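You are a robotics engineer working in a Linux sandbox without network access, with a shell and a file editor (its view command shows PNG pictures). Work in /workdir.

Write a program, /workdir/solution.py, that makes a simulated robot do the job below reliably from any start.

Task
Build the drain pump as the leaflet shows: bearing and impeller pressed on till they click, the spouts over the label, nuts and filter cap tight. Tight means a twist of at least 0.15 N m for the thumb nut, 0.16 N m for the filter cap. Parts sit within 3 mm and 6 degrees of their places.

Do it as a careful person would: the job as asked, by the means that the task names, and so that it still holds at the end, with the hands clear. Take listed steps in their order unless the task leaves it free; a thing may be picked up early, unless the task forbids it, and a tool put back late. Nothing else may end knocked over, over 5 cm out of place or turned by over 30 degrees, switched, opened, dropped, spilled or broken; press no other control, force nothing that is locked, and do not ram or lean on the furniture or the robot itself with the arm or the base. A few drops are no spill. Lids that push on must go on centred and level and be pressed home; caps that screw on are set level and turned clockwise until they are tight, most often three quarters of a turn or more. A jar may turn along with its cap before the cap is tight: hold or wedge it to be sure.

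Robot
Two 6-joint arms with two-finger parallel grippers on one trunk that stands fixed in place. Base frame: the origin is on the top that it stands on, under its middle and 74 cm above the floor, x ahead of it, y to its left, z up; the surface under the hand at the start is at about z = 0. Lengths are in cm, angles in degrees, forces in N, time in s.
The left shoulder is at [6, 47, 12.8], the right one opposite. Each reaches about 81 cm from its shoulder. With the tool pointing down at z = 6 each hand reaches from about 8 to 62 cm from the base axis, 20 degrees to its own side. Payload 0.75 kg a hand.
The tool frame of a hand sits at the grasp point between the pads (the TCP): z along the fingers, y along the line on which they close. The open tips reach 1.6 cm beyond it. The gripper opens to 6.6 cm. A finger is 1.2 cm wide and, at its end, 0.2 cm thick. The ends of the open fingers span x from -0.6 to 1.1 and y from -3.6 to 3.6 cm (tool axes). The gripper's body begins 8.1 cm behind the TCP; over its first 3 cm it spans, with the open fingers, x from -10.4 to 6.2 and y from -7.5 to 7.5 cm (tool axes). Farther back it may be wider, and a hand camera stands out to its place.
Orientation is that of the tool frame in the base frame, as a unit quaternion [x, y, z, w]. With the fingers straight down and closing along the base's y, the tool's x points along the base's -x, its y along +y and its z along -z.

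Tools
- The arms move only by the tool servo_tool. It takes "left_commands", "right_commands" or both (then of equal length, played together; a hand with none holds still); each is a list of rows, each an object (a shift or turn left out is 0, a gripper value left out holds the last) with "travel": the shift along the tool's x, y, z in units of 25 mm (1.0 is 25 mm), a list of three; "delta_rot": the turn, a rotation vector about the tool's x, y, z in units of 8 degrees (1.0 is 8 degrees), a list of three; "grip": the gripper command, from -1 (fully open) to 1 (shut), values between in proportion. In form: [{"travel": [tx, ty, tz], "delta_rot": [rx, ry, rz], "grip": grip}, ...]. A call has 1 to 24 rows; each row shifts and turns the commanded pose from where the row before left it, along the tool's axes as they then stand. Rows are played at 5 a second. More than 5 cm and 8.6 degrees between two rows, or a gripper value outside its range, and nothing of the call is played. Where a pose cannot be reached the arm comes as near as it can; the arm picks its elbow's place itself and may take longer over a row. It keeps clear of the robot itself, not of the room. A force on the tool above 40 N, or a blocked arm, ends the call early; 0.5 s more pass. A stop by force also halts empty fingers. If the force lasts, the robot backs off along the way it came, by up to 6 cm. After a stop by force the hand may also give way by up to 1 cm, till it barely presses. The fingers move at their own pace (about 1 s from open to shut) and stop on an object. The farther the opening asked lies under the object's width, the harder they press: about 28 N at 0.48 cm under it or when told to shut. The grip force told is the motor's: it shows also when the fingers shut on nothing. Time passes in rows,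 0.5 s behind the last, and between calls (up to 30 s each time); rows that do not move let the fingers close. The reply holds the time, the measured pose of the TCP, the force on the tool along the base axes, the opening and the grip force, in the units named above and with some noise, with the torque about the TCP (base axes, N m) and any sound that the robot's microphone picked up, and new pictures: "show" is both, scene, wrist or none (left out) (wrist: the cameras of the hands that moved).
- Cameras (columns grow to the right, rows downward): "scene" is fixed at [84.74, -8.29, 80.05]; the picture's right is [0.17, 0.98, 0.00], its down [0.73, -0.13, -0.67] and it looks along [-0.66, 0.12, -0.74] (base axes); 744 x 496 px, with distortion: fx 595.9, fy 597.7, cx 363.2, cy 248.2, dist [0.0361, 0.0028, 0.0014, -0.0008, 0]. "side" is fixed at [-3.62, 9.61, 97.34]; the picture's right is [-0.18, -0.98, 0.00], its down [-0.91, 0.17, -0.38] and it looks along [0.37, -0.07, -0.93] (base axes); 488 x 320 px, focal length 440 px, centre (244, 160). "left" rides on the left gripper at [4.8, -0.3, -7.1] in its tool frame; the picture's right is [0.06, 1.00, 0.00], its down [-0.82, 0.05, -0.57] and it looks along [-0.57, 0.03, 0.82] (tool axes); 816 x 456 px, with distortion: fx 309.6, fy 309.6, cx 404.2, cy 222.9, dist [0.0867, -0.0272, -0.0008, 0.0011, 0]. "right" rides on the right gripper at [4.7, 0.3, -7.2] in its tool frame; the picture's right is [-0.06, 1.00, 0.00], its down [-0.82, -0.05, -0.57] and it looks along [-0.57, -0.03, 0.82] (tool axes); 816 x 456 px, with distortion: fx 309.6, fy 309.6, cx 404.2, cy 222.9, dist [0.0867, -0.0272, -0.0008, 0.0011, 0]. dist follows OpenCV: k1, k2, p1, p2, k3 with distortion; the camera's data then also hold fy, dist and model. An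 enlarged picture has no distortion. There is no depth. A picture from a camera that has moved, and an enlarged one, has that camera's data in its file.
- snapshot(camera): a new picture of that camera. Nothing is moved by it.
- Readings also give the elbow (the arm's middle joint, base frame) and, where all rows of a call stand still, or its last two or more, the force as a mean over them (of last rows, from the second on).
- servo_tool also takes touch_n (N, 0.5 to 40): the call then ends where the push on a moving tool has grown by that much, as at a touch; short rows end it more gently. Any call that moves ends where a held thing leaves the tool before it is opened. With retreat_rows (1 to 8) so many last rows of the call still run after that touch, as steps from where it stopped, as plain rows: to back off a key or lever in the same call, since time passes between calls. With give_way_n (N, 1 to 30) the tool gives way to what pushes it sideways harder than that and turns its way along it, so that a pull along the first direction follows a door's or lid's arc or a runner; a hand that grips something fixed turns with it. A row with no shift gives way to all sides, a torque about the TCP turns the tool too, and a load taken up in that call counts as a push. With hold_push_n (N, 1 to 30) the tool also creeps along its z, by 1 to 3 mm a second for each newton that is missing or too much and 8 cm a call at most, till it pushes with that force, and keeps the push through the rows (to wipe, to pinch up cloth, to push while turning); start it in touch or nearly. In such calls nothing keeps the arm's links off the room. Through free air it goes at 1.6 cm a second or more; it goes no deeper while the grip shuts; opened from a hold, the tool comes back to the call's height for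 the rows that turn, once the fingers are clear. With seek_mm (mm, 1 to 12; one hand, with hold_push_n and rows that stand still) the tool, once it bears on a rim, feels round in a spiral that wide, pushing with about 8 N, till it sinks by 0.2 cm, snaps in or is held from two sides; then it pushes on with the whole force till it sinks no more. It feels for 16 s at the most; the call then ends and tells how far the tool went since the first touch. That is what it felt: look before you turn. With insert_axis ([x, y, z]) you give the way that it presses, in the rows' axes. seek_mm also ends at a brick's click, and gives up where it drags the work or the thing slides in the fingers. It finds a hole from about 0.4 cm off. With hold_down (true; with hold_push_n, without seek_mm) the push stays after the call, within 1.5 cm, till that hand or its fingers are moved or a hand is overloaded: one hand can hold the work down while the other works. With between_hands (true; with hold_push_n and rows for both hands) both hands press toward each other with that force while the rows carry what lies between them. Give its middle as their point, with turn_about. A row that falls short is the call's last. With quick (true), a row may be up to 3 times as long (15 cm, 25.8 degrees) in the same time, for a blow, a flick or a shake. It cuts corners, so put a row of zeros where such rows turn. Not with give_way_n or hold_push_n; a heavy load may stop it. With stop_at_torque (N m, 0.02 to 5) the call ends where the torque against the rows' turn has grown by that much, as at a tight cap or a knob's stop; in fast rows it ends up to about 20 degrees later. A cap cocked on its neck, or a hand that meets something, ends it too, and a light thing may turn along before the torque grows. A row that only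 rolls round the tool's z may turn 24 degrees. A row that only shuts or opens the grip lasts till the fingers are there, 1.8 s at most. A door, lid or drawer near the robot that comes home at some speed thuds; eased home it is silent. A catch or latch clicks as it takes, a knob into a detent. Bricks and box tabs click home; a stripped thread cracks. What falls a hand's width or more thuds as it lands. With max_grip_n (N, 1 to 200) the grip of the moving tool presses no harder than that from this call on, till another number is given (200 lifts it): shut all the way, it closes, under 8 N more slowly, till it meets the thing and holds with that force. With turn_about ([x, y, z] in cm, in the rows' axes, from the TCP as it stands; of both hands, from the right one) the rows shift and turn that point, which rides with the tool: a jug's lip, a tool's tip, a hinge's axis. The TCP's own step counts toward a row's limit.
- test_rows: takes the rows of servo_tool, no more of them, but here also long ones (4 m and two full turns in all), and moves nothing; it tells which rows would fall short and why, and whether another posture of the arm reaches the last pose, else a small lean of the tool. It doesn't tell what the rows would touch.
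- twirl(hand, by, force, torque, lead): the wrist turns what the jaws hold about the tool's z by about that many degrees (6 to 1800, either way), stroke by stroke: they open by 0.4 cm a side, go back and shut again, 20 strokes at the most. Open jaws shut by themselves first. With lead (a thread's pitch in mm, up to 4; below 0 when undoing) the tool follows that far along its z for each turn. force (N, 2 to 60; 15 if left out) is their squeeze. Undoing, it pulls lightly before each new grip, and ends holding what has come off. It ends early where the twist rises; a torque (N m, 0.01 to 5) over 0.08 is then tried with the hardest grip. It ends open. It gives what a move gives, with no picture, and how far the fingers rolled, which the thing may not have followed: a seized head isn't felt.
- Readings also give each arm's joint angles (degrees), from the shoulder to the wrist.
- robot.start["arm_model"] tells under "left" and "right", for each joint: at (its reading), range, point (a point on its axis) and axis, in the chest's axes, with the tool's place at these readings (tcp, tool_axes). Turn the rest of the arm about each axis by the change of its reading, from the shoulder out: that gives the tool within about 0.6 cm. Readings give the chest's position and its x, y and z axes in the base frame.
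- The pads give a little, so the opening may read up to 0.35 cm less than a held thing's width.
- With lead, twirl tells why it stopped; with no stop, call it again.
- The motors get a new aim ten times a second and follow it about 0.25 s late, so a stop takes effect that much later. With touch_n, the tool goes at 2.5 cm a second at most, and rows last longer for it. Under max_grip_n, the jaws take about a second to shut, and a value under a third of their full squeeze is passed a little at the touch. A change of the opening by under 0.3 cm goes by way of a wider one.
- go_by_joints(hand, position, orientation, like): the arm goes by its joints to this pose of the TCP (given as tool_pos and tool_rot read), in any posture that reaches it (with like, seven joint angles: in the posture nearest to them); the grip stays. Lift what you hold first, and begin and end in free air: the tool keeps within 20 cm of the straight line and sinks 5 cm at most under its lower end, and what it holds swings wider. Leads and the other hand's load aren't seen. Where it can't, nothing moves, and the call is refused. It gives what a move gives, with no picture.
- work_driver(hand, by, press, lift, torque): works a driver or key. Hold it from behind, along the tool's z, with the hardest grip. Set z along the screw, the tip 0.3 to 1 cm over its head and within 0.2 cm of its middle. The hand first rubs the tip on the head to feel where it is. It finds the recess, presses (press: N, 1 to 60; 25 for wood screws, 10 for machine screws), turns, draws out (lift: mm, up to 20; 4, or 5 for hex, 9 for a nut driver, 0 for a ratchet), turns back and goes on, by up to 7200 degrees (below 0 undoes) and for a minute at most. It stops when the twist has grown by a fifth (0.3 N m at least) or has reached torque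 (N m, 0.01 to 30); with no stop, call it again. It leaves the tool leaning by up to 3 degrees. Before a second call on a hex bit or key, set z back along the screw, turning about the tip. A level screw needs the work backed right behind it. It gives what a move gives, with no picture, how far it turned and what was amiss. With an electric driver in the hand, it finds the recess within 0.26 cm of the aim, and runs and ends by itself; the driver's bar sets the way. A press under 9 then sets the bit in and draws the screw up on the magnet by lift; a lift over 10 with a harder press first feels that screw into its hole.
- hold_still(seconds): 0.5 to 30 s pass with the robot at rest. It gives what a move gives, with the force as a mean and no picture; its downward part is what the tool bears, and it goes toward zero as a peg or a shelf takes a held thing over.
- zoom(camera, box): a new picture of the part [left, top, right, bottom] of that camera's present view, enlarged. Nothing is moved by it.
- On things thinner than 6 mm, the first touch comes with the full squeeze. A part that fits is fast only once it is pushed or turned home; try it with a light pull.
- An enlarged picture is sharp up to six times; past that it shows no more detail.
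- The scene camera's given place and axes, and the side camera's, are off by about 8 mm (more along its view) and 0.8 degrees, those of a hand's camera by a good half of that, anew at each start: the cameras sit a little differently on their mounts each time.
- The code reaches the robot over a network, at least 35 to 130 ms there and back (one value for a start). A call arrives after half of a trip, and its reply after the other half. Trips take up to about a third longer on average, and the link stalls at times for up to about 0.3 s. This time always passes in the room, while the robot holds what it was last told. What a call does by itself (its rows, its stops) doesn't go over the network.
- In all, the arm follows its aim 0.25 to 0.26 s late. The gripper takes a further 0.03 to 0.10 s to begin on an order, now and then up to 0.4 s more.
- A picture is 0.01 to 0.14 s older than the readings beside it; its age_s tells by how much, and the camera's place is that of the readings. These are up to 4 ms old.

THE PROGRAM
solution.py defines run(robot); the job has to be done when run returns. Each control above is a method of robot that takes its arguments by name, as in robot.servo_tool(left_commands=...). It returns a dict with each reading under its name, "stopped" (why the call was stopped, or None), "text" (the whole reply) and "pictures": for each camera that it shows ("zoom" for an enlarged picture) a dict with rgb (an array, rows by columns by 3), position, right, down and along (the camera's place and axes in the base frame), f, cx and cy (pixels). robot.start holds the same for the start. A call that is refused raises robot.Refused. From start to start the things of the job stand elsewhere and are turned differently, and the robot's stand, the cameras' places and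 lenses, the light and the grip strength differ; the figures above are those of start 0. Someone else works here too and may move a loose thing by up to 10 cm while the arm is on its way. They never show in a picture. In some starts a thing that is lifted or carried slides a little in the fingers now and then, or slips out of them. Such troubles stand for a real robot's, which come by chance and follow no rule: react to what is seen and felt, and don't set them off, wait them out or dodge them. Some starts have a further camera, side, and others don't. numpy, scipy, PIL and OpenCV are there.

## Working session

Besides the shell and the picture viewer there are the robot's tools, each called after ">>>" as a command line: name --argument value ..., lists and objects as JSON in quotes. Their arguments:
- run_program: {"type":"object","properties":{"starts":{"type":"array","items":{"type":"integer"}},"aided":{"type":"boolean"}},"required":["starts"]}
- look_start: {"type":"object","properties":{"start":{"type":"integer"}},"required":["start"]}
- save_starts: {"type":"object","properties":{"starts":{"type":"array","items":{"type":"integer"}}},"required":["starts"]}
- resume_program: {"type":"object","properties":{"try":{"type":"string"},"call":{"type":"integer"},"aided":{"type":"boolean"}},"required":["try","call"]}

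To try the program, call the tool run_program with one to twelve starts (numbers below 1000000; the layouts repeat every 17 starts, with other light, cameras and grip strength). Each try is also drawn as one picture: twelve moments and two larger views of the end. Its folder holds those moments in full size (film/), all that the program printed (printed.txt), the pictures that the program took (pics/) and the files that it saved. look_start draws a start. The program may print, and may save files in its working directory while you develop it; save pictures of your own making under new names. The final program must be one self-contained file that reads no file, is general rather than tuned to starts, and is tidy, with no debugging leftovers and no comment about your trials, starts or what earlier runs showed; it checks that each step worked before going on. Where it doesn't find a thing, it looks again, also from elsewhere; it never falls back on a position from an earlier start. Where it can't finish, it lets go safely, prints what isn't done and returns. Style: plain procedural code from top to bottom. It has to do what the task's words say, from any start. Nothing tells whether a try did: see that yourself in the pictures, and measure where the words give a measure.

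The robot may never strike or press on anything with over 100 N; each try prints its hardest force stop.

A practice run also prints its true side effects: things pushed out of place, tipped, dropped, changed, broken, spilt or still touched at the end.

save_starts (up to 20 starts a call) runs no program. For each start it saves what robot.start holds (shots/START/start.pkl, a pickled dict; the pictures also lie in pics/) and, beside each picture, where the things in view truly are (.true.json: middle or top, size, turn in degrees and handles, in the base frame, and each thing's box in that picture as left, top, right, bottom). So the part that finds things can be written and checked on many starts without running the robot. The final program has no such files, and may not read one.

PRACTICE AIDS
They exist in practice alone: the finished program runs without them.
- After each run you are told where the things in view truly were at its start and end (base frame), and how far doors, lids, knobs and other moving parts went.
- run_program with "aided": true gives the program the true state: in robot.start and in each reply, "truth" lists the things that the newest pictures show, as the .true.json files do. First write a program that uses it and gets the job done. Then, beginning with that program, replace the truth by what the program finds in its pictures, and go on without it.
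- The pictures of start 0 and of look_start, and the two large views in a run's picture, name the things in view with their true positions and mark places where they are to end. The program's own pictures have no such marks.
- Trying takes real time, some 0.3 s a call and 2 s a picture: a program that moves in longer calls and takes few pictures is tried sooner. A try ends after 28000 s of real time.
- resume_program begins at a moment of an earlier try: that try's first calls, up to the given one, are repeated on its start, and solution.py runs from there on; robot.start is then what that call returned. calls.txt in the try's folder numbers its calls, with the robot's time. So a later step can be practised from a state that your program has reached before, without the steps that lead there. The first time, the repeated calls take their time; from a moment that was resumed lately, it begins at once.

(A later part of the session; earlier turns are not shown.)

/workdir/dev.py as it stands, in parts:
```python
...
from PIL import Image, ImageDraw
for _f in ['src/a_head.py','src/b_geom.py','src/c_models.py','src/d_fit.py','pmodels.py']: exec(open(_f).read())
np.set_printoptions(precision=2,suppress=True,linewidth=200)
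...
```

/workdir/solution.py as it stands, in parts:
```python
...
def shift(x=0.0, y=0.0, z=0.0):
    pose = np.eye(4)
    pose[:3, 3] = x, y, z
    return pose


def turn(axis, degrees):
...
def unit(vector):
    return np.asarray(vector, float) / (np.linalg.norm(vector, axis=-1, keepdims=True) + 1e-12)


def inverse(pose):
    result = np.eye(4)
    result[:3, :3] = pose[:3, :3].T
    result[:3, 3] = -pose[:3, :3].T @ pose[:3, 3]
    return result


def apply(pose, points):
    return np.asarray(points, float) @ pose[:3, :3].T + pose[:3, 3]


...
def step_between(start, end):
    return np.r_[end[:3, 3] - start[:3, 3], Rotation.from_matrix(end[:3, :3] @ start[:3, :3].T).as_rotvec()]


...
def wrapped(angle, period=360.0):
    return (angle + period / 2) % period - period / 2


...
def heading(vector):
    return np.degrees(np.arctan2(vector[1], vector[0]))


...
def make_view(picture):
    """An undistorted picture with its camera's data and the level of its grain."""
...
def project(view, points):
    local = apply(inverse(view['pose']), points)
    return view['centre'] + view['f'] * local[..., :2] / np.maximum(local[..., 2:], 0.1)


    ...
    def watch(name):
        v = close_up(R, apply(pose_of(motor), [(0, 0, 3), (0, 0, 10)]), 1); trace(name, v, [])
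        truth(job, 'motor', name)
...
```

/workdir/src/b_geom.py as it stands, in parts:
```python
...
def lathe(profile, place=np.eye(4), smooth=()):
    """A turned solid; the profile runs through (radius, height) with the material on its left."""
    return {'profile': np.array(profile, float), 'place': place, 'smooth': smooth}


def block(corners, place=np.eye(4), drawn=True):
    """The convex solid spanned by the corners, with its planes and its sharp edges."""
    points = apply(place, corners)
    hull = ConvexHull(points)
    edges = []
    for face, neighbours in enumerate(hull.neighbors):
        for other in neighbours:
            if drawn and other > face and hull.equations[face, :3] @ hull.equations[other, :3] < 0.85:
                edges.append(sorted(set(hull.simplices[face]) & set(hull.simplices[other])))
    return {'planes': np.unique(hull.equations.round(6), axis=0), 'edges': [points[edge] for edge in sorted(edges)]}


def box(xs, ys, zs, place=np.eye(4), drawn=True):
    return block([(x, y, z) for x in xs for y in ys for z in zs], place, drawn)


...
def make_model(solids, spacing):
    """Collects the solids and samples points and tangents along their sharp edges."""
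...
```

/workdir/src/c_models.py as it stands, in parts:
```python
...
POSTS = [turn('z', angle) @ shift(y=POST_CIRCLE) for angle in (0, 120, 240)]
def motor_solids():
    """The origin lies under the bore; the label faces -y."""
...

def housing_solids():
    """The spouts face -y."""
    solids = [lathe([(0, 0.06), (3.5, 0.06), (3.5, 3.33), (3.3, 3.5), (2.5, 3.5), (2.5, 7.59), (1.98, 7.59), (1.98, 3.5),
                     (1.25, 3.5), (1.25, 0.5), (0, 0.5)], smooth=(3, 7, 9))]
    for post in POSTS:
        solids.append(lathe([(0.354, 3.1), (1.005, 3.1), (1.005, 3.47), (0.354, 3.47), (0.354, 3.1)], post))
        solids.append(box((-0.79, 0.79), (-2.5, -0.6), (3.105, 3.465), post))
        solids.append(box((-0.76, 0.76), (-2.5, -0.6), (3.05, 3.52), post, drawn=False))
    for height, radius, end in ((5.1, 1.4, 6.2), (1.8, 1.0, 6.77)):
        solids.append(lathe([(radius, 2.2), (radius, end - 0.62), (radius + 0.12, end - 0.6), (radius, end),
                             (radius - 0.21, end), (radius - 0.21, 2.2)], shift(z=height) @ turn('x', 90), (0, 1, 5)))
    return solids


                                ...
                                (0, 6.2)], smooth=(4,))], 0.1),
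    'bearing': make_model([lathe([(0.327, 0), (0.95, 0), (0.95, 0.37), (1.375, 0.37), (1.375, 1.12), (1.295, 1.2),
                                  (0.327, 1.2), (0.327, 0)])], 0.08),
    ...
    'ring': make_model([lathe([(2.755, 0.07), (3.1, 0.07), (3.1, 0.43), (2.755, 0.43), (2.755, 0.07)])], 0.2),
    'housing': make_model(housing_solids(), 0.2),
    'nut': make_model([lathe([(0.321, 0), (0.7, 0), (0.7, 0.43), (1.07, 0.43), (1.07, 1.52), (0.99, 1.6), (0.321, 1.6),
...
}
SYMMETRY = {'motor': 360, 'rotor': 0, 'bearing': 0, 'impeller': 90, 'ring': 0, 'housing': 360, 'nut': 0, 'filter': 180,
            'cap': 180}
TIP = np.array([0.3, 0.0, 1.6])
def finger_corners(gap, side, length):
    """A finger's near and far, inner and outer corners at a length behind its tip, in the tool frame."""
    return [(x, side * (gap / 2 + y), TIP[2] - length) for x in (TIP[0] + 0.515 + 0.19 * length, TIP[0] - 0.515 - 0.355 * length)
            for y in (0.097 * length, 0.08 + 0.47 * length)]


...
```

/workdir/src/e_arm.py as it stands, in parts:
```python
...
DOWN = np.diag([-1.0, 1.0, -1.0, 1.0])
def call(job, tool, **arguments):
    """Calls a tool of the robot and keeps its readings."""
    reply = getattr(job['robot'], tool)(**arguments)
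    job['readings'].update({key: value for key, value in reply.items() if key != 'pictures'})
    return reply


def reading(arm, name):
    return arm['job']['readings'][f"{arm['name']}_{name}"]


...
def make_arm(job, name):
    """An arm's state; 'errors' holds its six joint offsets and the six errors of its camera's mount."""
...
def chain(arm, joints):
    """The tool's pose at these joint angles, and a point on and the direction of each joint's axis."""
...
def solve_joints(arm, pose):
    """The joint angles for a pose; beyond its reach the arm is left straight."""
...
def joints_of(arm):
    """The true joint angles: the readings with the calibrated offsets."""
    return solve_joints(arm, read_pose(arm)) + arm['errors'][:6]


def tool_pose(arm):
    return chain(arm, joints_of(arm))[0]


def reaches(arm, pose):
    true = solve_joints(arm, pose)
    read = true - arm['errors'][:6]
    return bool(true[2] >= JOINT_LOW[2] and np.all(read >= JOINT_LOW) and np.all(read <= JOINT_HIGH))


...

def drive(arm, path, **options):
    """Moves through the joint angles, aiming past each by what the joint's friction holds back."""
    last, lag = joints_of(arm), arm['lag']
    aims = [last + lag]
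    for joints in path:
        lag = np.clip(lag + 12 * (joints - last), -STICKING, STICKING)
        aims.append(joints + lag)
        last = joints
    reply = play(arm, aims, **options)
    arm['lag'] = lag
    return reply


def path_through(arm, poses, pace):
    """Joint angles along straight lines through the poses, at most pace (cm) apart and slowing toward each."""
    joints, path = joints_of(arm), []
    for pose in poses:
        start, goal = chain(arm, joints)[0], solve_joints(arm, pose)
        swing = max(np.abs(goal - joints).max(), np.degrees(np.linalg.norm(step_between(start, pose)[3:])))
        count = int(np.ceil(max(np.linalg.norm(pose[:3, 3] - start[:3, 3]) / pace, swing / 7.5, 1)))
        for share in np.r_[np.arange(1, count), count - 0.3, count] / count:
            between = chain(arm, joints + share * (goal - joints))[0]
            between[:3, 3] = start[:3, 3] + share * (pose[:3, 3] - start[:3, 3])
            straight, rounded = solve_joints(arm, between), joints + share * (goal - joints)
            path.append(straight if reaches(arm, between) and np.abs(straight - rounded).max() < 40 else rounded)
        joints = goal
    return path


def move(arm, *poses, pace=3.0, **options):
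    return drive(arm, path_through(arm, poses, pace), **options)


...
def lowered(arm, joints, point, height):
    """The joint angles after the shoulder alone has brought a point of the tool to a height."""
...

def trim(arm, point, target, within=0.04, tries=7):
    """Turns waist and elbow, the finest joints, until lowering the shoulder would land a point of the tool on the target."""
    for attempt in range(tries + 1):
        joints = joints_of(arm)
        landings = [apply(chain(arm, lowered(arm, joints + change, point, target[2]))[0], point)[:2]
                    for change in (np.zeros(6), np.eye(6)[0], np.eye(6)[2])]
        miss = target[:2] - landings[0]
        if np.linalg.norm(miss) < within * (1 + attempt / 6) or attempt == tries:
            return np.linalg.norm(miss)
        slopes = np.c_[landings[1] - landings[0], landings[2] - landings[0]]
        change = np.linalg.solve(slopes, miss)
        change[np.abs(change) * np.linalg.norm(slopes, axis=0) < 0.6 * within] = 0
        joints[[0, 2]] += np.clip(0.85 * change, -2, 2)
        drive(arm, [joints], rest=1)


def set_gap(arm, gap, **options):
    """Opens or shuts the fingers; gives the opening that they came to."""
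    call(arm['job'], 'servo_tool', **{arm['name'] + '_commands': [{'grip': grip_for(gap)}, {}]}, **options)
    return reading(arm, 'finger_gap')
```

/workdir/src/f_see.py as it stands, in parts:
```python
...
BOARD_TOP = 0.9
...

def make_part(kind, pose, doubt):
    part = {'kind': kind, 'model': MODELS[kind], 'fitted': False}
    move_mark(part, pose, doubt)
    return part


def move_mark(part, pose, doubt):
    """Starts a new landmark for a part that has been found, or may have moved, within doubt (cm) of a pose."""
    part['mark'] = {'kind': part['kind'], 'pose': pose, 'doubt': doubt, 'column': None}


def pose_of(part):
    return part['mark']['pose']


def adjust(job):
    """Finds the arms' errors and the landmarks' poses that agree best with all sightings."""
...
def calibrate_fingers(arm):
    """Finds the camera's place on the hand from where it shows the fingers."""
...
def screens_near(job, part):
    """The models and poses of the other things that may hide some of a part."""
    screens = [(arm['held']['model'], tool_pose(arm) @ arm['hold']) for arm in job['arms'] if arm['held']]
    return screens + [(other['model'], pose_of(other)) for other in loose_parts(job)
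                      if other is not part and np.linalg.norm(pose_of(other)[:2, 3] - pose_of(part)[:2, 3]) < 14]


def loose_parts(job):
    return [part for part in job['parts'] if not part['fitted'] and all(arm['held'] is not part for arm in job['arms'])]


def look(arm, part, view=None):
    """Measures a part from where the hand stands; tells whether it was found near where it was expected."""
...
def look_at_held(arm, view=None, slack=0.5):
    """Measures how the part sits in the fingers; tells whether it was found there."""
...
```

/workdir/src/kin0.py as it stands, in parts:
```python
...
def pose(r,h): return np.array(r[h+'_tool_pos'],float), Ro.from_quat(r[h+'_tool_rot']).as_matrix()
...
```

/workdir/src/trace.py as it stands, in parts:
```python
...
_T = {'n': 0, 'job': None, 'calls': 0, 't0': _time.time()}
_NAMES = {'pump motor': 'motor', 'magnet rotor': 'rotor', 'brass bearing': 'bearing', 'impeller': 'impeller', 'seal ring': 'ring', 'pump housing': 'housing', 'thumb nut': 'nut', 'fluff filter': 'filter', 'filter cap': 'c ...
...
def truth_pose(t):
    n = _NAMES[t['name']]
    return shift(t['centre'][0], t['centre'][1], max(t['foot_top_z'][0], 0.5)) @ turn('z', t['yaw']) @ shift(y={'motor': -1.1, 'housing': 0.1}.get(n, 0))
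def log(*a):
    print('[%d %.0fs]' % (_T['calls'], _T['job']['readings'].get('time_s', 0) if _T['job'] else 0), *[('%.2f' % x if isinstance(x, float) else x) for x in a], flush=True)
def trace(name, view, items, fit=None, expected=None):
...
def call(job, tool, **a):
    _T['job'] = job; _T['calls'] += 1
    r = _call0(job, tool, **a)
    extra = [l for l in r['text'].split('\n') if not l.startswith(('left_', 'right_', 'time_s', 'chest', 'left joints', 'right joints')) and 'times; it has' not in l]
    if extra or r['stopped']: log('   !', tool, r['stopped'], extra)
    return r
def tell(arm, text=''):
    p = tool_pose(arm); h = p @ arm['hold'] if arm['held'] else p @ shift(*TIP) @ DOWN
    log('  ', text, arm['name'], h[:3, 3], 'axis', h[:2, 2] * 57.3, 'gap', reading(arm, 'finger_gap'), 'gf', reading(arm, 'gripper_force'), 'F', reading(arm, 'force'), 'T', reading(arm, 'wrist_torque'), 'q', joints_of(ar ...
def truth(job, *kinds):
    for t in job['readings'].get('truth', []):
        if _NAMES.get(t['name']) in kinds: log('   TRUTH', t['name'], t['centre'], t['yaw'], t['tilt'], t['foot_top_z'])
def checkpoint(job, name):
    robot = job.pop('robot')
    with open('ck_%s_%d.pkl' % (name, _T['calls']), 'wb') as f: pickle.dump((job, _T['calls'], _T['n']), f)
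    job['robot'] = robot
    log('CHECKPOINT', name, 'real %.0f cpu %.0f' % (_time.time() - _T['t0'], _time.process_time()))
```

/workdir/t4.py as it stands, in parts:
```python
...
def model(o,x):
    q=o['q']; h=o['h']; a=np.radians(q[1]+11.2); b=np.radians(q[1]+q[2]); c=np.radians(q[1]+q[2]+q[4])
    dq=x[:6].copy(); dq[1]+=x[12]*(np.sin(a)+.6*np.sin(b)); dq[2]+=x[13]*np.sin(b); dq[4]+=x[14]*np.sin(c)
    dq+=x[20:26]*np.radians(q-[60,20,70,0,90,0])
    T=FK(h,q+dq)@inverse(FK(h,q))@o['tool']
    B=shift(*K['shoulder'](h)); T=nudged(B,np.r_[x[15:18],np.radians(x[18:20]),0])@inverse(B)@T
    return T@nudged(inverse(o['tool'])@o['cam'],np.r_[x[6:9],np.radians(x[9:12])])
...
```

View /workdir/pics/m.png

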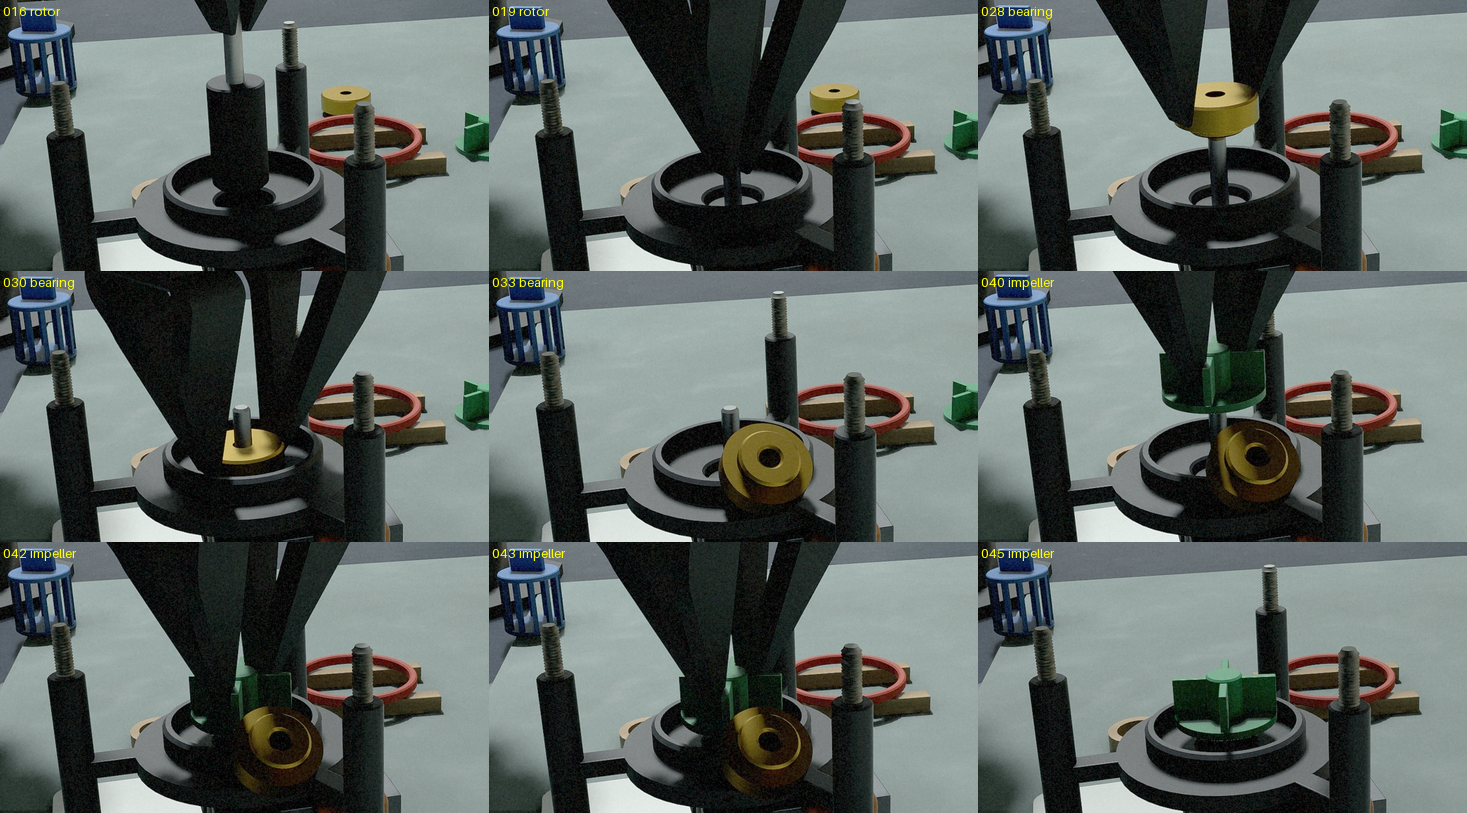

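```bash
cd /workdir
python3 - <<'EOF'
import re
p='src/b_geom.py'; s=open(p).read()
s=s.replace("""    return {'planes': np.unique(hull.equations.round(6), axis=0), 'edges': [points[edge] for edge in sorted(edges)]}
""","""    return {'planes': np.unique(hull.equations.round(6), axis=0), 'edges': [points[edge] for edge in sorted(edges)],
            'corners': points}
""")
open(p,'w').write(s)
p='src/c_models.py'; s=open(p).read()
s=s.replace('''def housing_solids():
    """The spouts face -y."""
    solids = [lathe([(0, 0.06), (3.5, 0.06), (3.5, 3.33), (3.3, 3.5), (2.5, 3.5), (2.5, 7.59), (1.98, 7.59), (1.98, 3.5),
                     (1.25, 3.5), (1.25, 0.5), (0, 0.5)], smooth=(3, 7, 9))]
    for post in POSTS:
''','''def housing_solids(place):
    """The spouts face -y."""
    solids = [lathe([(0, 0.06), (3.5, 0.06), (3.5, 3.33), (3.3, 3.5), (2.5, 3.5), (2.5, 7.59), (1.98, 7.59), (1.98, 3.5),
                     (1.25, 3.5), (1.25, 0.5), (0, 0.5)], place, (3, 7, 9))]
    for post in (place @ post for post in POSTS):
''').replace("(radius - 0.21, 2.2)], shift(z=height) @ turn('x', 90), (0, 1, 5)))","(radius - 0.21, 2.2)], place @ shift(z=height) @ turn('x', 90),\n                            (0, 1, 5)))")
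s=s.replace("make_model(housing_solids(), 0.2)","make_model(housing_solids(shift()), 0.2)").replace("(0.95, 0), (0.95, 0.37)","(1.0, 0), (1.0, 0.37)")
s=s.replace("SYMMETRY =","HOUSED_MOTOR = make_model(motor_solids() + housing_solids(shift(z=4.56)), 0.25)\nSYMMETRY =")
open(p,'w').write(s)
p='src/e_arm.py'; s=open(p).read()
s=s.replace("""    job['readings'].update({key: value for key, value in reply.items() if key != 'pictures'})
""","""    job['readings'].update({key: value for key, value in reply.items() if key != 'pictures'})
    job['heard'] += [word.strip(',;') for line in reply['text'].splitlines() if line.startswith('heard') for word in line.split()]
""").replace('"""Calls a tool of the robot and keeps its readings."""','"""Calls a tool of the robot and keeps its readings and the sounds heard."""')
s=s.replace("""def drive(arm, path, **options):""","""def drive(arm, path, pressing=False, **options):""")
s=s.replace("""    arm['lag'] = lag
""","""    arm['lag'] = 0 * lag if reply['stopped'] else aims[-1] - joints_of(arm) if pressing else lag
""")
s=s.replace("def trim(arm, point, target, within=0.04, tries=7):","def trim(arm, point, target, within, tries=4):")
open(p,'w').write(s)
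p='src/f_see.py'; s=open(p).read()
s=s.replace("'fitted': False}","'seat': None}")
s=s.replace("""def make_part(kind, pose, doubt):
    part = {'kind': kind,""","""def make_part(job, kind, pose, doubt):
    part = {'job': job, 'kind': kind,""")
s=s.replace("""    return part['mark']['pose']
""","""    return part['mark']['pose'] if part['seat'] is None else pose_of(part['job']['motor']) @ part['seat']
""")
s=s.replace("for other in loose_parts(job)","for other in resting_parts(job)")
s=s.replace("""def loose_parts(job):
    return [part for part in job['parts'] if not part['fitted'] and all(arm['held'] is not part for arm in job['arms'])]
""","""def resting_parts(job):
    return [part for part in job['parts'] if all(arm['held'] is not part for arm in job['arms'])]
""")
open(p,'w').write(s)
p='src/trace.py'; s=open(p).read()
s=s.replace("'left joints', 'right joints'))","'left joints', 'right joints', 'stops so far'))").replace("and 'times; it has' not in l]","and 'times; it has' not in l and l != r['stopped']]")
s+='''def watch(job, name, place, *kinds):
    for cam in ('scene',):
        pic = job['scene'] if 'scene' in job else job.setdefault('scene', {k: v for k, v in make_view(job['robot'].start['pictures'][cam]).items() if k != 'image'})
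        x, y = project(pic, np.asarray(place)); x = np.clip(x, 63, pic['size'][0] - 63); y = np.clip(y, 43, pic['size'][1] - 43)
        trace(name, make_view(call(job, 'zoom', camera=cam, box=[int(x - 62), int(y - 42), int(x + 62), int(y + 42)])['pictures']['zoom']), [])
    truth(job, *kinds)
def restore(robot, path):
    job, _T['calls'], _T['n'] = pickle.load(open(path, 'rb'))
    job['robot'] = robot; _T['job'] = job
    return job
'''
open(p,'w').write(s)
EOF
cat > src/g_room.py <<'EOF'
# ---------------------------------------------------------------- keeping clear of things

TRUNK = np.array([(5.5 * np.cos(a), 5.5 * np.sin(a), z) for a in np.radians(np.arange(-90, 91, 15)) for z in range(0, 46, 2)])
LEAFLET_FOOT, LEAFLET_FACE = np.array([48.0, 0.0, BOARD_TOP]), unit([-1, 0, 0.73])
HAND_BODY = [box((2.5, 7.2), (-3, 3), (-9, -5.4)), box((-11, 7), (-8, 8), (-16, -7.8)), box((-6, 6), (-6, 6), (-25, -16))]


def hand_blocks(gap, model=None, hold=None):
    """Convex blocks round the hand and the part that it holds, in the tool frame."""
    blocks = HAND_BODY + [block(finger_corners(gap, side, 0) + finger_corners(gap, side, 9.5)) for side in (-1, 1)]
    if model is not None:
        blocks.append(box(*np.c_[model['points'].min(axis=0), model['points'].max(axis=0)], hold))
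    return blocks


def obstacles(job, *spared):
    """Points on the trunk and on all resting parts but the spared ones."""
    parts = [part for part in resting_parts(job) if all(part is not other for other in spared)]
    return np.vstack([TRUNK] + [apply(pose_of(part), part['model']['points'][::3]) for part in parts])


def clearance(blocks, pose, points):
    """About how far the blocks stay from the points and from the leaflet."""
    local = apply(inverse(pose), points[np.linalg.norm(points - pose[:3, 3], axis=1) < 28])
    corners = apply(pose, np.vstack([piece['corners'] for piece in blocks]))
    return min(((corners - LEAFLET_FOOT) @ LEAFLET_FACE).min() + 1.0,
               *((local @ piece['planes'][:, :3].T + piece['planes'][:, 3]).max(axis=1).min(initial=9) for piece in blocks))


def lowest(blocks, pose):
    return apply(pose, np.vstack([piece['corners'] for piece in blocks]))[:, 2].min()


def strain(arm, pose, blocks, points, floor=BOARD_TOP):
    """How awkward a pose of the tool is; infinite where it can't be taken."""
    if not reaches(arm, pose) or lowest(blocks, pose) < floor - 0.25:
        return np.inf
    room, joints = clearance(blocks, pose, points), solve_joints(arm, pose)
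    if room < 0.05:
        return np.inf
    return (1 / min(room + 0.3, 2.0) + (joints[5] / 150) ** 2 + (joints[3] / 70) ** 2 + (max(45 - joints[2], 0) / 15) ** 2
            + (max(30 - joints[4], 0) / 15) ** 2)


def within_reach(arm, pose):
    """The pose drawn toward the middle of the arm's range until the arm reaches it."""
    outward = (pose[:3, 3] - arm['shoulder']) * (1, 1, 0)
    for distance in np.arange(0, 16, 0.5) * np.sign(38 - np.linalg.norm(outward)):
        if reaches(arm, shift(*unit(outward) * distance) @ pose):
            return shift(*unit(outward) * distance) @ pose
    return pose


def travel(arm, goal, **options):
    """Goes up, across and down to a pose, as high as the things on the way call for."""
    start, points = tool_pose(arm), obstacles(arm['job'])
    gap = max(reading(arm, 'finger_gap'), options.get('gap', 0))
    blocks = hand_blocks(gap, arm['held'] and arm['held']['model'], arm['hold'])
    for height in np.arange(5, 27, 1.0):
        up, over = (within_reach(arm, shift(z=max(height - pose[2, 3], 0)) @ pose) for pose in (start, goal))
        crossing = [chain(arm, joints)[0] for joints in path_through(arm, [over], 1.5, solve_joints(arm, up))]
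        wanted = min(1.2, *(clearance(blocks, pose, TRUNK) - 0.3 for pose in (up, over)))
        if all(lowest(blocks, pose) > BOARD_TOP + 2.2 and clearance(blocks, pose, points) > wanted for pose in crossing):
            break
    stops = [pose for pose, end in ((up, start), (over, goal)) if np.linalg.norm(pose[:3, 3] - end[:3, 3]) > 0.3]
    return move(arm, *stops, within_reach(arm, goal), rest=1, **options)


def park(arm):
    """Takes the hand to its own side, clear of the work and of the other hand."""
    if abs(tool_pose(arm)[1, 3]) < 38 or tool_pose(arm)[2, 3] < 15:
        travel(arm, shift(32, np.copysign(44, arm['shoulder'][1]), 22) @ DOWN)


EOF
python3 - <<'EOF'
p='/workdir/src/e_arm.py'; s=open(p).read()
s=s.replace('''def path_through(arm, poses, pace):''','''def path_through(arm, poses, pace, joints):''').replace("    joints, path = joints_of(arm), []\n","    path = []\n").replace("path_through(arm, poses, pace), **options)","path_through(arm, poses, pace, joints_of(arm)), **options)")
open(p,'w').write(s)
EOF
cat > exp/e2.py <<'EOF'
ANY_TURN = range(0, 360, 15)
def grip(height, depth, width, opening, turns=ANY_TURN, centre=TIP[0]):
    return dict(height=height, depth=depth, width=width, opening=opening, turns=turns, centre=centre)
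GRIPS = {'motor': grip(5.1, .35, 5.4, 6.6, range(30, 360, 60)), 'rotor': grip(5.6, .4, .6, 2.5), 'bearing': grip(.8, .35, 2.75, 4.2),
         'impeller': grip(1.0, .4, 1.55, 3.2, range(45, 360, 90)), 'ring': grip(.25, .35, 6.2, 6.6), 'housing': grip(6.5, .5, 5.0, 6.6, (60, 75, 90, 105, 120, 240, 255, 270, 285, 300)),
         'nut': grip(1.0, .4, 2.14, 3.6, centre=0), 'filter': grip(4.5, .4, .46, 2.5, (0, 180)), 'cap': grip(1.7, .5, 5.7, 6.6, centre=0)}
def grasp_pose(g, spin, lean=0):
    return shift(z=g['height']) @ turn('z', spin) @ DOWN @ turn('y', lean) @ shift(-g['centre'], 0, g['depth'] - TIP[2])
def start_job(robot):
    job = {'robot': robot, 'readings': {k: v for k, v in robot.start.items() if k != 'pictures'}, 'marks': [], 'sightings': [], 'parts': [], 'heard': []}
    job['arms'] = [make_arm(job, name) for name in ('left', 'right')]
    adjust(job); _T['job'] = job
    return job
def over(place, yaw, z): return shift(place[0], place[1], z) @ turn('z', yaw) @ DOWN
def other(arm): return [a for a in arm['job']['arms'] if a is not arm][0]
def pick(job, part):
    g = GRIPS[part['kind']]; pts = obstacles(job, part); blocks = hand_blocks(g['opening'])
    cost, k, spin = min((strain(a, pose_of(part) @ grasp_pose(g, s), blocks, pts), k, s) for k, a in enumerate(job['arms']) for s in g['turns'])
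    arm = job['arms'][k]; log('PICK', part['kind'], arm['name'], spin, cost); park(other(arm))
    G = grasp_pose(g, spin)
    travel(arm, pose_of(part) @ G @ shift(z=-4), gap=g['opening']); look(arm, part)
    cost, spin = min((np.linalg.norm(step_between(tool_pose(arm), pose_of(part) @ grasp_pose(g, s))[3:]), s) for s in g['turns']); G = grasp_pose(g, spin)
    top = part['model']['points'][:, 2].max() - g['height'] + g['depth'] if part['kind'] != 'motor' else .7
    move(arm, pose_of(part) @ G @ shift(z=-min(top, 1.6) - .6), pace=1.5, rest=1); look(arm, part); truth(job, part['kind'])
    tgt = apply(pose_of(part) @ G, TIP); log(tgt, 'trim', trim(arm, TIP, tgt, 0.08))
    for i in range(3):
        z = apply(tool_pose(arm), TIP)[2]
        drive(arm, [lowered(arm, joints_of(arm), TIP, h) for h in np.linspace(z, tgt[2], 4)[1 if i == 0 else 3:]], rest=1); tell(arm, 'down')
        if abs(apply(tool_pose(arm), TIP)[2] - tgt[2]) < .15: break
    set_gap(arm, 0); tell(arm, 'shut')
    arm['held'], arm['hold'] = part, inverse(tool_pose(arm)) @ pose_of(part)
    move(arm, shift(z=3) @ tool_pose(arm), pace=1.5, rest=2); look_at_held(arm); log('hold', step_between(inverse(G), arm['hold']) * _DEG); tell(arm, 'lifted'); truth(job, part['kind'])
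    return arm
def insert(arm, site, entry, seat, spins=ANY_TURN, w=True):
    job = arm['job']; motor = job['motor']; part = arm['held']; kind = part['kind']
    pts = obstacles(job); blocks = hand_blocks(reading(arm, 'finger_gap') + .7)
    def at(z, s): return pose_of(motor) @ site @ shift(z=z) @ turn('z', s) @ inverse(arm['hold'])
    cost, spin = min((strain(arm, at(seat + .3, s), blocks, pts), s) for s in spins); log('INSERT', kind, spin, cost)
    if kind == 'nut':
        t = at(seat, spin); spin += wrapped(heading((pose_of(motor) @ site)[:3, 0]) + 35 - heading(t[:3, 1]), 180)
    travel(arm, at(entry + 1.8, spin)); move_mark(motor, pose_of(motor), .3); look(arm, motor); look_at_held(arm)
    move(arm, at(entry + .6, spin), pace=1, rest=1); tell(arm, 'hover')
    tgt = apply(pose_of(motor) @ site, (0, 0, entry)); log(tgt, 'trim', trim(arm, arm['hold'][:3, 3], tgt, .07)); tell(arm, 'trimmed'); log('miss', step_between(at(entry + .6, spin), tool_pose(arm)) * _DEG)
    if w: watch(job, kind, tgt, 'motor', kind)
    drive(arm, [lowered(arm, joints_of(arm), arm['hold'][:3, 3], tgt[2] - d) for d in (-.2, .1, .4, .6)], rest=1); tell(arm, 'entered')
    move(arm, at(seat - .6, spin), pace=.6, rest=1, pressing=True); tell(arm, 'seated'); watch(job, kind, tgt, 'motor', kind)
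    drive(arm, [joints_of(arm)], rest=1); tell(arm, 'relaxed')
    return tgt
def release(arm):
    job = arm['job']; part = arm['held']
    part['seat'] = inverse(pose_of(job['motor'])) @ tool_pose(arm) @ arm['hold']; log('seat', part['seat'][:3, 3])
    set_gap(arm, GRIPS[part['kind']]['width'] + .7); arm['held'] = None
    move(arm, shift(z=3.5) @ tool_pose(arm), pace=1.2); watch(job, part['kind'] + ' left', pose_of(part)[:3, 3], 'motor', part['kind'])
def run(robot):
    job = start_job(robot); L, R = job['arms']
    for t in robot.start['truth']:
        if t['name'] in _NAMES: job['parts'].append(make_part(job, _NAMES[t['name']], truth_pose(t), 1.0))
    P = {p['kind']: p for p in job['parts']}; motor = job['motor'] = P['motor']
    for arm in (R, L):
        move(arm, shift(36, -40 * arm['sense'], 19) @ turn('y', 20) @ DOWN, rest=1); calibrate_fingers(arm); set_gap(arm, 6.6)
    far = pose_of(motor)[0, 3] > 30
    for arm in (R,) if far else (R, L):
        m = pose_of(motor)[:3, 3]; az = heading(m - arm['shoulder']); park(other(arm))
        for dy, z in ((-60, 15), (60, 15)):
            travel(arm, over(pose_of(motor)[:3, 3], az + dy, z)); look(arm, motor); log(arm['errors'] * np.r_[[1] * 6, _DEG], pose_of(motor)[:3, 3])
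    if far:
        arm = pick(job, motor); watch(job, 'motor', pose_of(motor)[:3, 3] + (0, 0, 6), 'motor')
        goal = shift(-4, -2, 1.5) @ pose_of(motor) @ turn('z', 50) @ inverse(arm['hold'])
        goal = shift(27.5, 7, 3) @ turn('z', heading(pose_of(motor)[:3, 0]) + 40) @ inverse(arm['hold'])
        move(arm, goal, pace=1.5, rest=2); tell(arm, 'carried'); look_at_held(arm); truth(job, 'motor')
        h = tool_pose(arm) @ arm['hold']
        move(arm, shift(z=0.3 - h[2, 3]) @ tool_pose(arm), pace=.5, rest=2); tell(arm, 'down'); set_gap(arm, 6.6); tell(arm, 'open'); arm['held'] = None
        move(arm, shift(z=8) @ tool_pose(arm), pace=1.2); watch(job, 'motor', h[:3, 3], 'motor')
        return
    I = shift()
    for kind, entry, seat in (('rotor', 4.59, 0.6), ('bearing', 6.8, 4.25), ('impeller', 6.8, 5.5), ('ring', 5.4, 4.59), ('housing', 6.2, 4.59)):
        arm = pick(job, P[kind]); insert(arm, I, entry, seat, [0] if kind == 'housing' else ANY_TURN, kind in ('ring', 'housing')); release(arm); checkpoint(job, kind)
    motor['model'] = HOUSED_MOTOR; job['parts'].remove(P['housing'])
    arm = pick(job, P['nut']); tgt = insert(arm, POSTS[0], 9.3, 8.8); checkpoint(job, 'nut')
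    r = call(job, 'twirl', hand=arm['name'], by=70, lead=1.0); log(r['text']); tell(arm); watch(job, 'nut', tgt, 'nut', 'motor')
EOF
sed -i "s/job\['parts'\].remove(P\['housing'\])/job['parts'] = [p for p in job['parts'] if p['kind'] != 'housing']/" exp/e2.py
cat src/[a-g]_*.py src/trace.py exp/e2.py > solution.py && python3 -c "import solution"
```

```text
(no output)
```

>>> run_program --starts '[7,12]' --aided true

```text
start 7: the program ran to its end; ended at 261 s after 167 calls; force stops 0; side effects: pump nut2 is still touched; picture: runs/007_start7/film.png
truly, at the start (base frame, cm): pump motor middle [23.8, -3.5, 5.6], turned -166.0 degrees; magnet rotor middle [24.9, -22.1, 4.0], turned -50.0 degrees; seal ring middle [34.1, 14.8, 2.0], turned -91.0 degrees; pump housing middle [37.4, -24.3, 4.7], turned -91.0 degrees; fluff filter middle [29.3, 30.8, 3.5], turned 5.0 degrees; brass bearing middle [25.8, 23.4, 1.5], turned 54.0 degrees; impeller middle [18.1, 24.1, 1.7], turned 129.0 degrees; thumb nut middle [26.8, -42.6, 1.7], turned -94.0 degrees; thumb nut middle [40.6, 3.8, 1.7], turned -9.0 degrees; thumb nut middle [36.1, -15.0, 1.7], turned -113.0 degrees; filter cap middle [18.1, -35.8, 2.9], turned 109.0 degrees; drain pump kit board middle [42.3, -3.8, 0.9], turned -91.0 degrees; leaflet middle [59.4, -4.1, 14.2], turned -91.0 degrees
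truly, at the end (base frame, cm): pump motor middle [25.0, -2.5, 5.6], turned -169.0 degrees; magnet rotor middle [24.7, -1.5, 4.6], turned -21.0 degrees; seal ring middle [24.8, -1.4, 5.8], turned -122.0 degrees; pump housing middle [25.0, -0.2, 10.6], turned -176.0 degrees; fluff filter middle [29.3, 30.8, 3.5], turned 5.0 degrees; brass bearing middle [24.8, -1.5, 5.8], turned 74.0 degrees; impeller middle [24.7, -1.4, 7.2], turned -175.0 degrees; thumb nut middle [26.8, -42.6, 1.7], turned -94.0 degrees; thumb nut middle [40.6, 3.8, 1.7], turned -9.0 degrees; thumb nut middle [25.2, -6.5, 11.3], turned -67.0 degrees; filter cap middle [18.1, -35.8, 2.9], turned 109.0 degrees; drain pump kit board middle [42.3, -3.8, 0.9], turned -91.0 degrees; leaflet middle [59.4, -4.1, 14.2], turned -91.0 degrees
212s]    TRUTH pump motor [23.8, -3.5, 5.6] -166.00 0 [0.9, 10.2]
[161 212s]    TRUTH thumb nut [26.8, -42.6, 1.7] -94.00 0 [0.9, 2.5]
[161 212s]    TRUTH thumb nut [40.6, 3.8, 1.7] -9.00 0 [0.9, 2.5]
[161 212s]    TRUTH thumb nut [24.8, -7.7, 11.5] -21.00 1 [10.6, 12.3]
[162 214s]    entered right [25.16 -7.75 10.81] axis [0.06 0.08] gap 2.09 gf 29.40 F [-3.9, -6.5, 14.0] T [0.02, -0.06, 0.09] q [ 64.9  17.3  85.5  -1.5  77.5 -74.2]
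[163 216s]    seated right [25.16 -7.61  9.53] axis [-0.23 -0.05] gap 2.09 gf 29.30 F [-0.9, -1.4, 21.1] T [-0.24, 0.15, -0.15] q [ 65.   17.9  87.1  -1.7  75.1 -74. ]
[164 216s]  #052 nut
[164 216s]    TRUTH pump motor [23.8, -3.5, 5.6] -166.00 0 [0.9, 10.2]
[164 216s]    TRUTH thumb nut [26.8, -42.6, 1.7] -94.00 0 [0.9, 2.5]
[164 216s]    TRUTH thumb nut [40.6, 3.8, 1.7] -9.00 0 [0.9, 2.5]
[164 216s]    TRUTH thumb nut [24.8, -7.6, 11.4] -21.00 0 [10.6, 12.2]
[165 217s]    relaxed right [25.16 -7.6   9.52] axis [-0.12 -0.09] gap 2.09 gf 29.30 F [-3.0, -8.4, 14.2] T [0.1, 0.02, -0.11] q [ 65.   18.   87.   -1.6  75.1 -74.1]
[165 217s] CHECKPOINT nut real 512 cpu 13
[166 261s]    ! twirl the arm has no room for the strokes ['fingers rolled: 61.0', 'strokes: 4', 'stopped: the arm has no room for the strokes']
[166 261s] time_s: 260.7
left_tool_pos: [31.14, 44.31, 22.24]
left_tool_rot: [-0.008, 1.0, -0.027, -0.011]
left_force: [0.1, 1.1, -0.4]
left_wrist_torque: [-0.02, 0.0, 0.03]
left_finger_gap: 6.61
left_gripper_force: 0.1
left_joint angles: [3.6, -19.5, 0.0, 111.2, 3.2, 89.4, 4.4]
left_elbow: [1.61, 47.28, 43.1]
right_tool_pos: [24.62, -7.22, 11.48]
right_tool_rot: [-0.309, 0.95, -0.036, -0.013]
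right_force: [-0.9, -1.6, -0.1]
right_wrist_torque: [0.13, 0.02, 0.09]
right_finger_gap: 1.68
right_gripper_force: 28.6
right_joint angles: [65.7, 20.8, 0.0, 83.3, -1.7, 79.9, 30.0]
right_elbow: [12.72, -32.19, 38.71]
chest position: [0.0, -0.0, 12.8]
chest axes: [[1.0, 0.0, 0.0], [0.0, 1.0, 0.0], [0.0, 0.0, 1.0]]
fingers rolled: 61.0
strokes: 4
stopped: the arm has no room for the strokes
[166 261s]     right [24.54 -7.05  9.27] axis [-0.57  1.97] gap 1.68 gf 28.60 F [-0.9, -1.6, -0.1] T [0.13, 0.02, 0.09] q [65.4 20.7 83.4 -0.7 78.8 33.3]
[167 261s]  #053 nut
[167 261s]    TRUTH pump motor [25.0, -2.5, 5.6] -169.00 0 [0.9, 10.2]
[167 261s]    TRUTH thumb nut [26.8, -42.6, 1.7] -94.00 0 [0.9, 2.5]
[167 261s]    TRUTH thumb nut [40.6, 3.8, 1.7] -9.00 0 [0.9, 2.5]
[167 261s]    TRUTH thumb nut [25.2, -6.5, 11.3] -67.00 7 [10.4, 12.3]

start 12: the program ran to its end; ended at 43 s after 31 calls; force stops 0; side effects: none; picture: runs/007_start12/film.png
truly, at the start (base frame, cm): pump motor middle [36.3, -6.4, 5.6], turned -92.0 degrees; magnet rotor middle [44.5, 12.7, 4.0], turned -66.0 degrees; seal ring middle [34.4, 12.2, 2.0], turned -92.0 degrees; pump housing middle [17.7, -11.6, 4.7], turned -87.0 degrees; fluff filter middle [19.5, 14.3, 3.5], turned 38.0 degrees; brass bearing middle [46.2, 1.9, 1.5], turned 142.0 degrees; impeller middle [24.4, 26.1, 1.7], turned 163.0 degrees; thumb nut middle [18.4, -31.4, 1.7], turned -95.0 degrees; thumb nut middle [40.6, -17.0, 1.7], turned -14.0 degrees; thumb nut middle [25.8, -1.5, 1.7], turned -70.0 degrees; filter cap middle [31.1, -20.4, 2.9], turned -167.0 degrees; drain pump kit board middle [42.2, -6.6, 0.9], turned -92.0 degrees; leaflet middle [59.3, -7.2, 14.2], turned -92.0 degrees
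truly, at the end (base frame, cm): pump motor middle [28.7, 7.1, 6.4], turned -55.0 degrees; magnet rotor middle [44.5, 12.7, 4.0], turned -66.0 degrees; seal ring middle [34.4, 12.5, 2.0], turned -92.0 degrees; pump housing middle [17.7, -11.6, 4.7], turned -87.0 degrees; fluff filter middle [19.5, 14.3, 3.5], turned 38.0 degrees; brass bearing middle [46.2, 1.9, 1.5], turned 142.0 degrees; impeller middle [24.4, 26.1, 1.7], turned 163.0 degrees; thumb nut middle [18.4, -31.4, 1.7], turned -95.0 degrees; thumb nut middle [40.6, -17.0, 1.7], turned -14.0 degrees; thumb nut middle [25.8, -1.5, 1.7], turned -70.0 degrees; filter cap middle [31.1, -20.4, 2.9], turned -167.0 degrees; drain pump kit board middle [42.2, -6.6, 0.9], turned -92.0 degrees; leaflet middle [59.3, -7.2, 14.2], turned -92.0 degrees
s=0.94 n=133 [35.95 40.08 18.73] tilt 159.5
[14 18s]  #005 motor s=0.73 n=861 [34.66 -6.05  0.99] tilt 2.3 d [-0.54  0.31  0.09  1.54  1.72 -2.9 ]
[14 18s] [ 0.    0.08  0.05 -2.26  0.18  0.01  0.13  0.3  -0.26  0.59  0.34  0.11] [35.65 -6.95  0.9 ]
[16 24s]  #006 motor s=0.76 n=844 [35.61 -6.88  0.92] tilt 0.1 d [-0.05  0.07  0.02  0.11  0.01  0.02]
[16 24s] [ 0.    0.12  0.06 -2.32  0.12  0.18  0.13  0.29 -0.27  0.55  0.42  0.1 ] [35.65 -6.93  0.9 ]
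[16 24s] PICK motor right 150 0.50
[18 27s]  #007 motor s=0.77 n=643 [35.62 -6.95  0.9 ] tilt 0.1 d [-0.03 -0.02 -0.   -0.07  0.08  0.02]
[20 28s]  #008 motor s=0.66 n=580 [35.68 -6.93  0.89] tilt 0.1 d [ 0.02 -0.   -0.01 -0.05  0.07 -0.01]
[20 28s]    TRUTH pump motor [36.3, -6.4, 5.6] -92.00 0 [0.9, 10.2]
[20 28s] [35.69 -6.93  5.65] trim 0.08
[21 30s]    down right [35.63 -7.07  5.7 ] axis [0.7  1.18] gap 6.57 gf 0.10 F [0.1, 1.0, 3.2] T [-0.06, -0.03, 0.1] q [53.5 33.3 70.9 -0.1 77.2 -2.5]
[22 32s]    shut right [35.61 -7.09  5.65] axis [0.7  1.18] gap 5.33 gf 27.10 F [-1.1, -2.3, 3.3] T [0.23, 0.17, 0.15] q [53.5 33.3 71.  -0.1 77.1 -2.5]
[24 33s]  #009 held motor s=0.60 n=507 [35.43 -7.35  2.47] tilt 1.4 d [ 0.04  0.06 -0.02  0.5  -0.25  0.18]
[24 33s] hold [-0.36  0.02  0.01 -0.12 -1.9  -0.44]
[24 33s]    lifted right [35.43 -7.37  2.47] axis [0.76 1.25] gap 5.33 gf 26.90 F [2.1, 1.0, -12.0] T [0.05, -0.12, -0.03] q [53.6 33.2 68.1 -0.3 82.1 -2.4]
[24 33s]    TRUTH pump motor [36.1, -6.7, 7.1] -92.00 1 [2.3, 11.9]
[25 33s]  #010 motor
[25 33s]    TRUTH pump motor [36.1, -6.7, 7.1] -92.00 1 [2.3, 12.0]
[26 37s]    ! servo_tool None ['right hand out of reach, approached as far as the arm can: row 11 (row 11: the arm is stretched; short by 1.0 cm and 3.0 degrees)']
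[26 37s]    carried right [28.5   6.01  3.73] axis [-0.86 -0.27] gap 5.33 gf 27.10 F [-2.9, -6.7, -4.2] T [0.14, 0.01, -0.08] q [ 67.7  60.4  14.9  -1.7 105.8 -25.1]
[27 37s]  #011 held motor s=0.56 n=509 [28.49  6.01  3.68] tilt 1.1 d [ 0.01  0.02 -0.02  0.18 -0.17 -0.08]
[27 37s]    TRUTH pump motor [28.6, 6.9, 8.3] -56.00 1 [3.6, 13.1]
[28 40s]    down right [28.53  6.17  1.57] axis [-1.51 -1.16] gap 5.33 gf 27.00 F [4.5, 12.1, 8.3] T [-0.09, -0.32, -0.17] q [ 67.8  54.6  30.4  -1.8  95.2 -24.6]
[29 41s]    open right [28.4   6.25  1.62] axis [-1.26 -1.4 ] gap 6.60 gf 0.00 F [-3.8, -11.1, -0.3] T [0.04, -0.06, 0.0] q [ 67.8  54.5  30.6  -1.5  95.1 -24.6]
[31 43s]  #012 motor
[31 43s]    TRUTH pump motor [28.7, 7.1, 6.4] -55.00 6 [0.9, 12.0]
```

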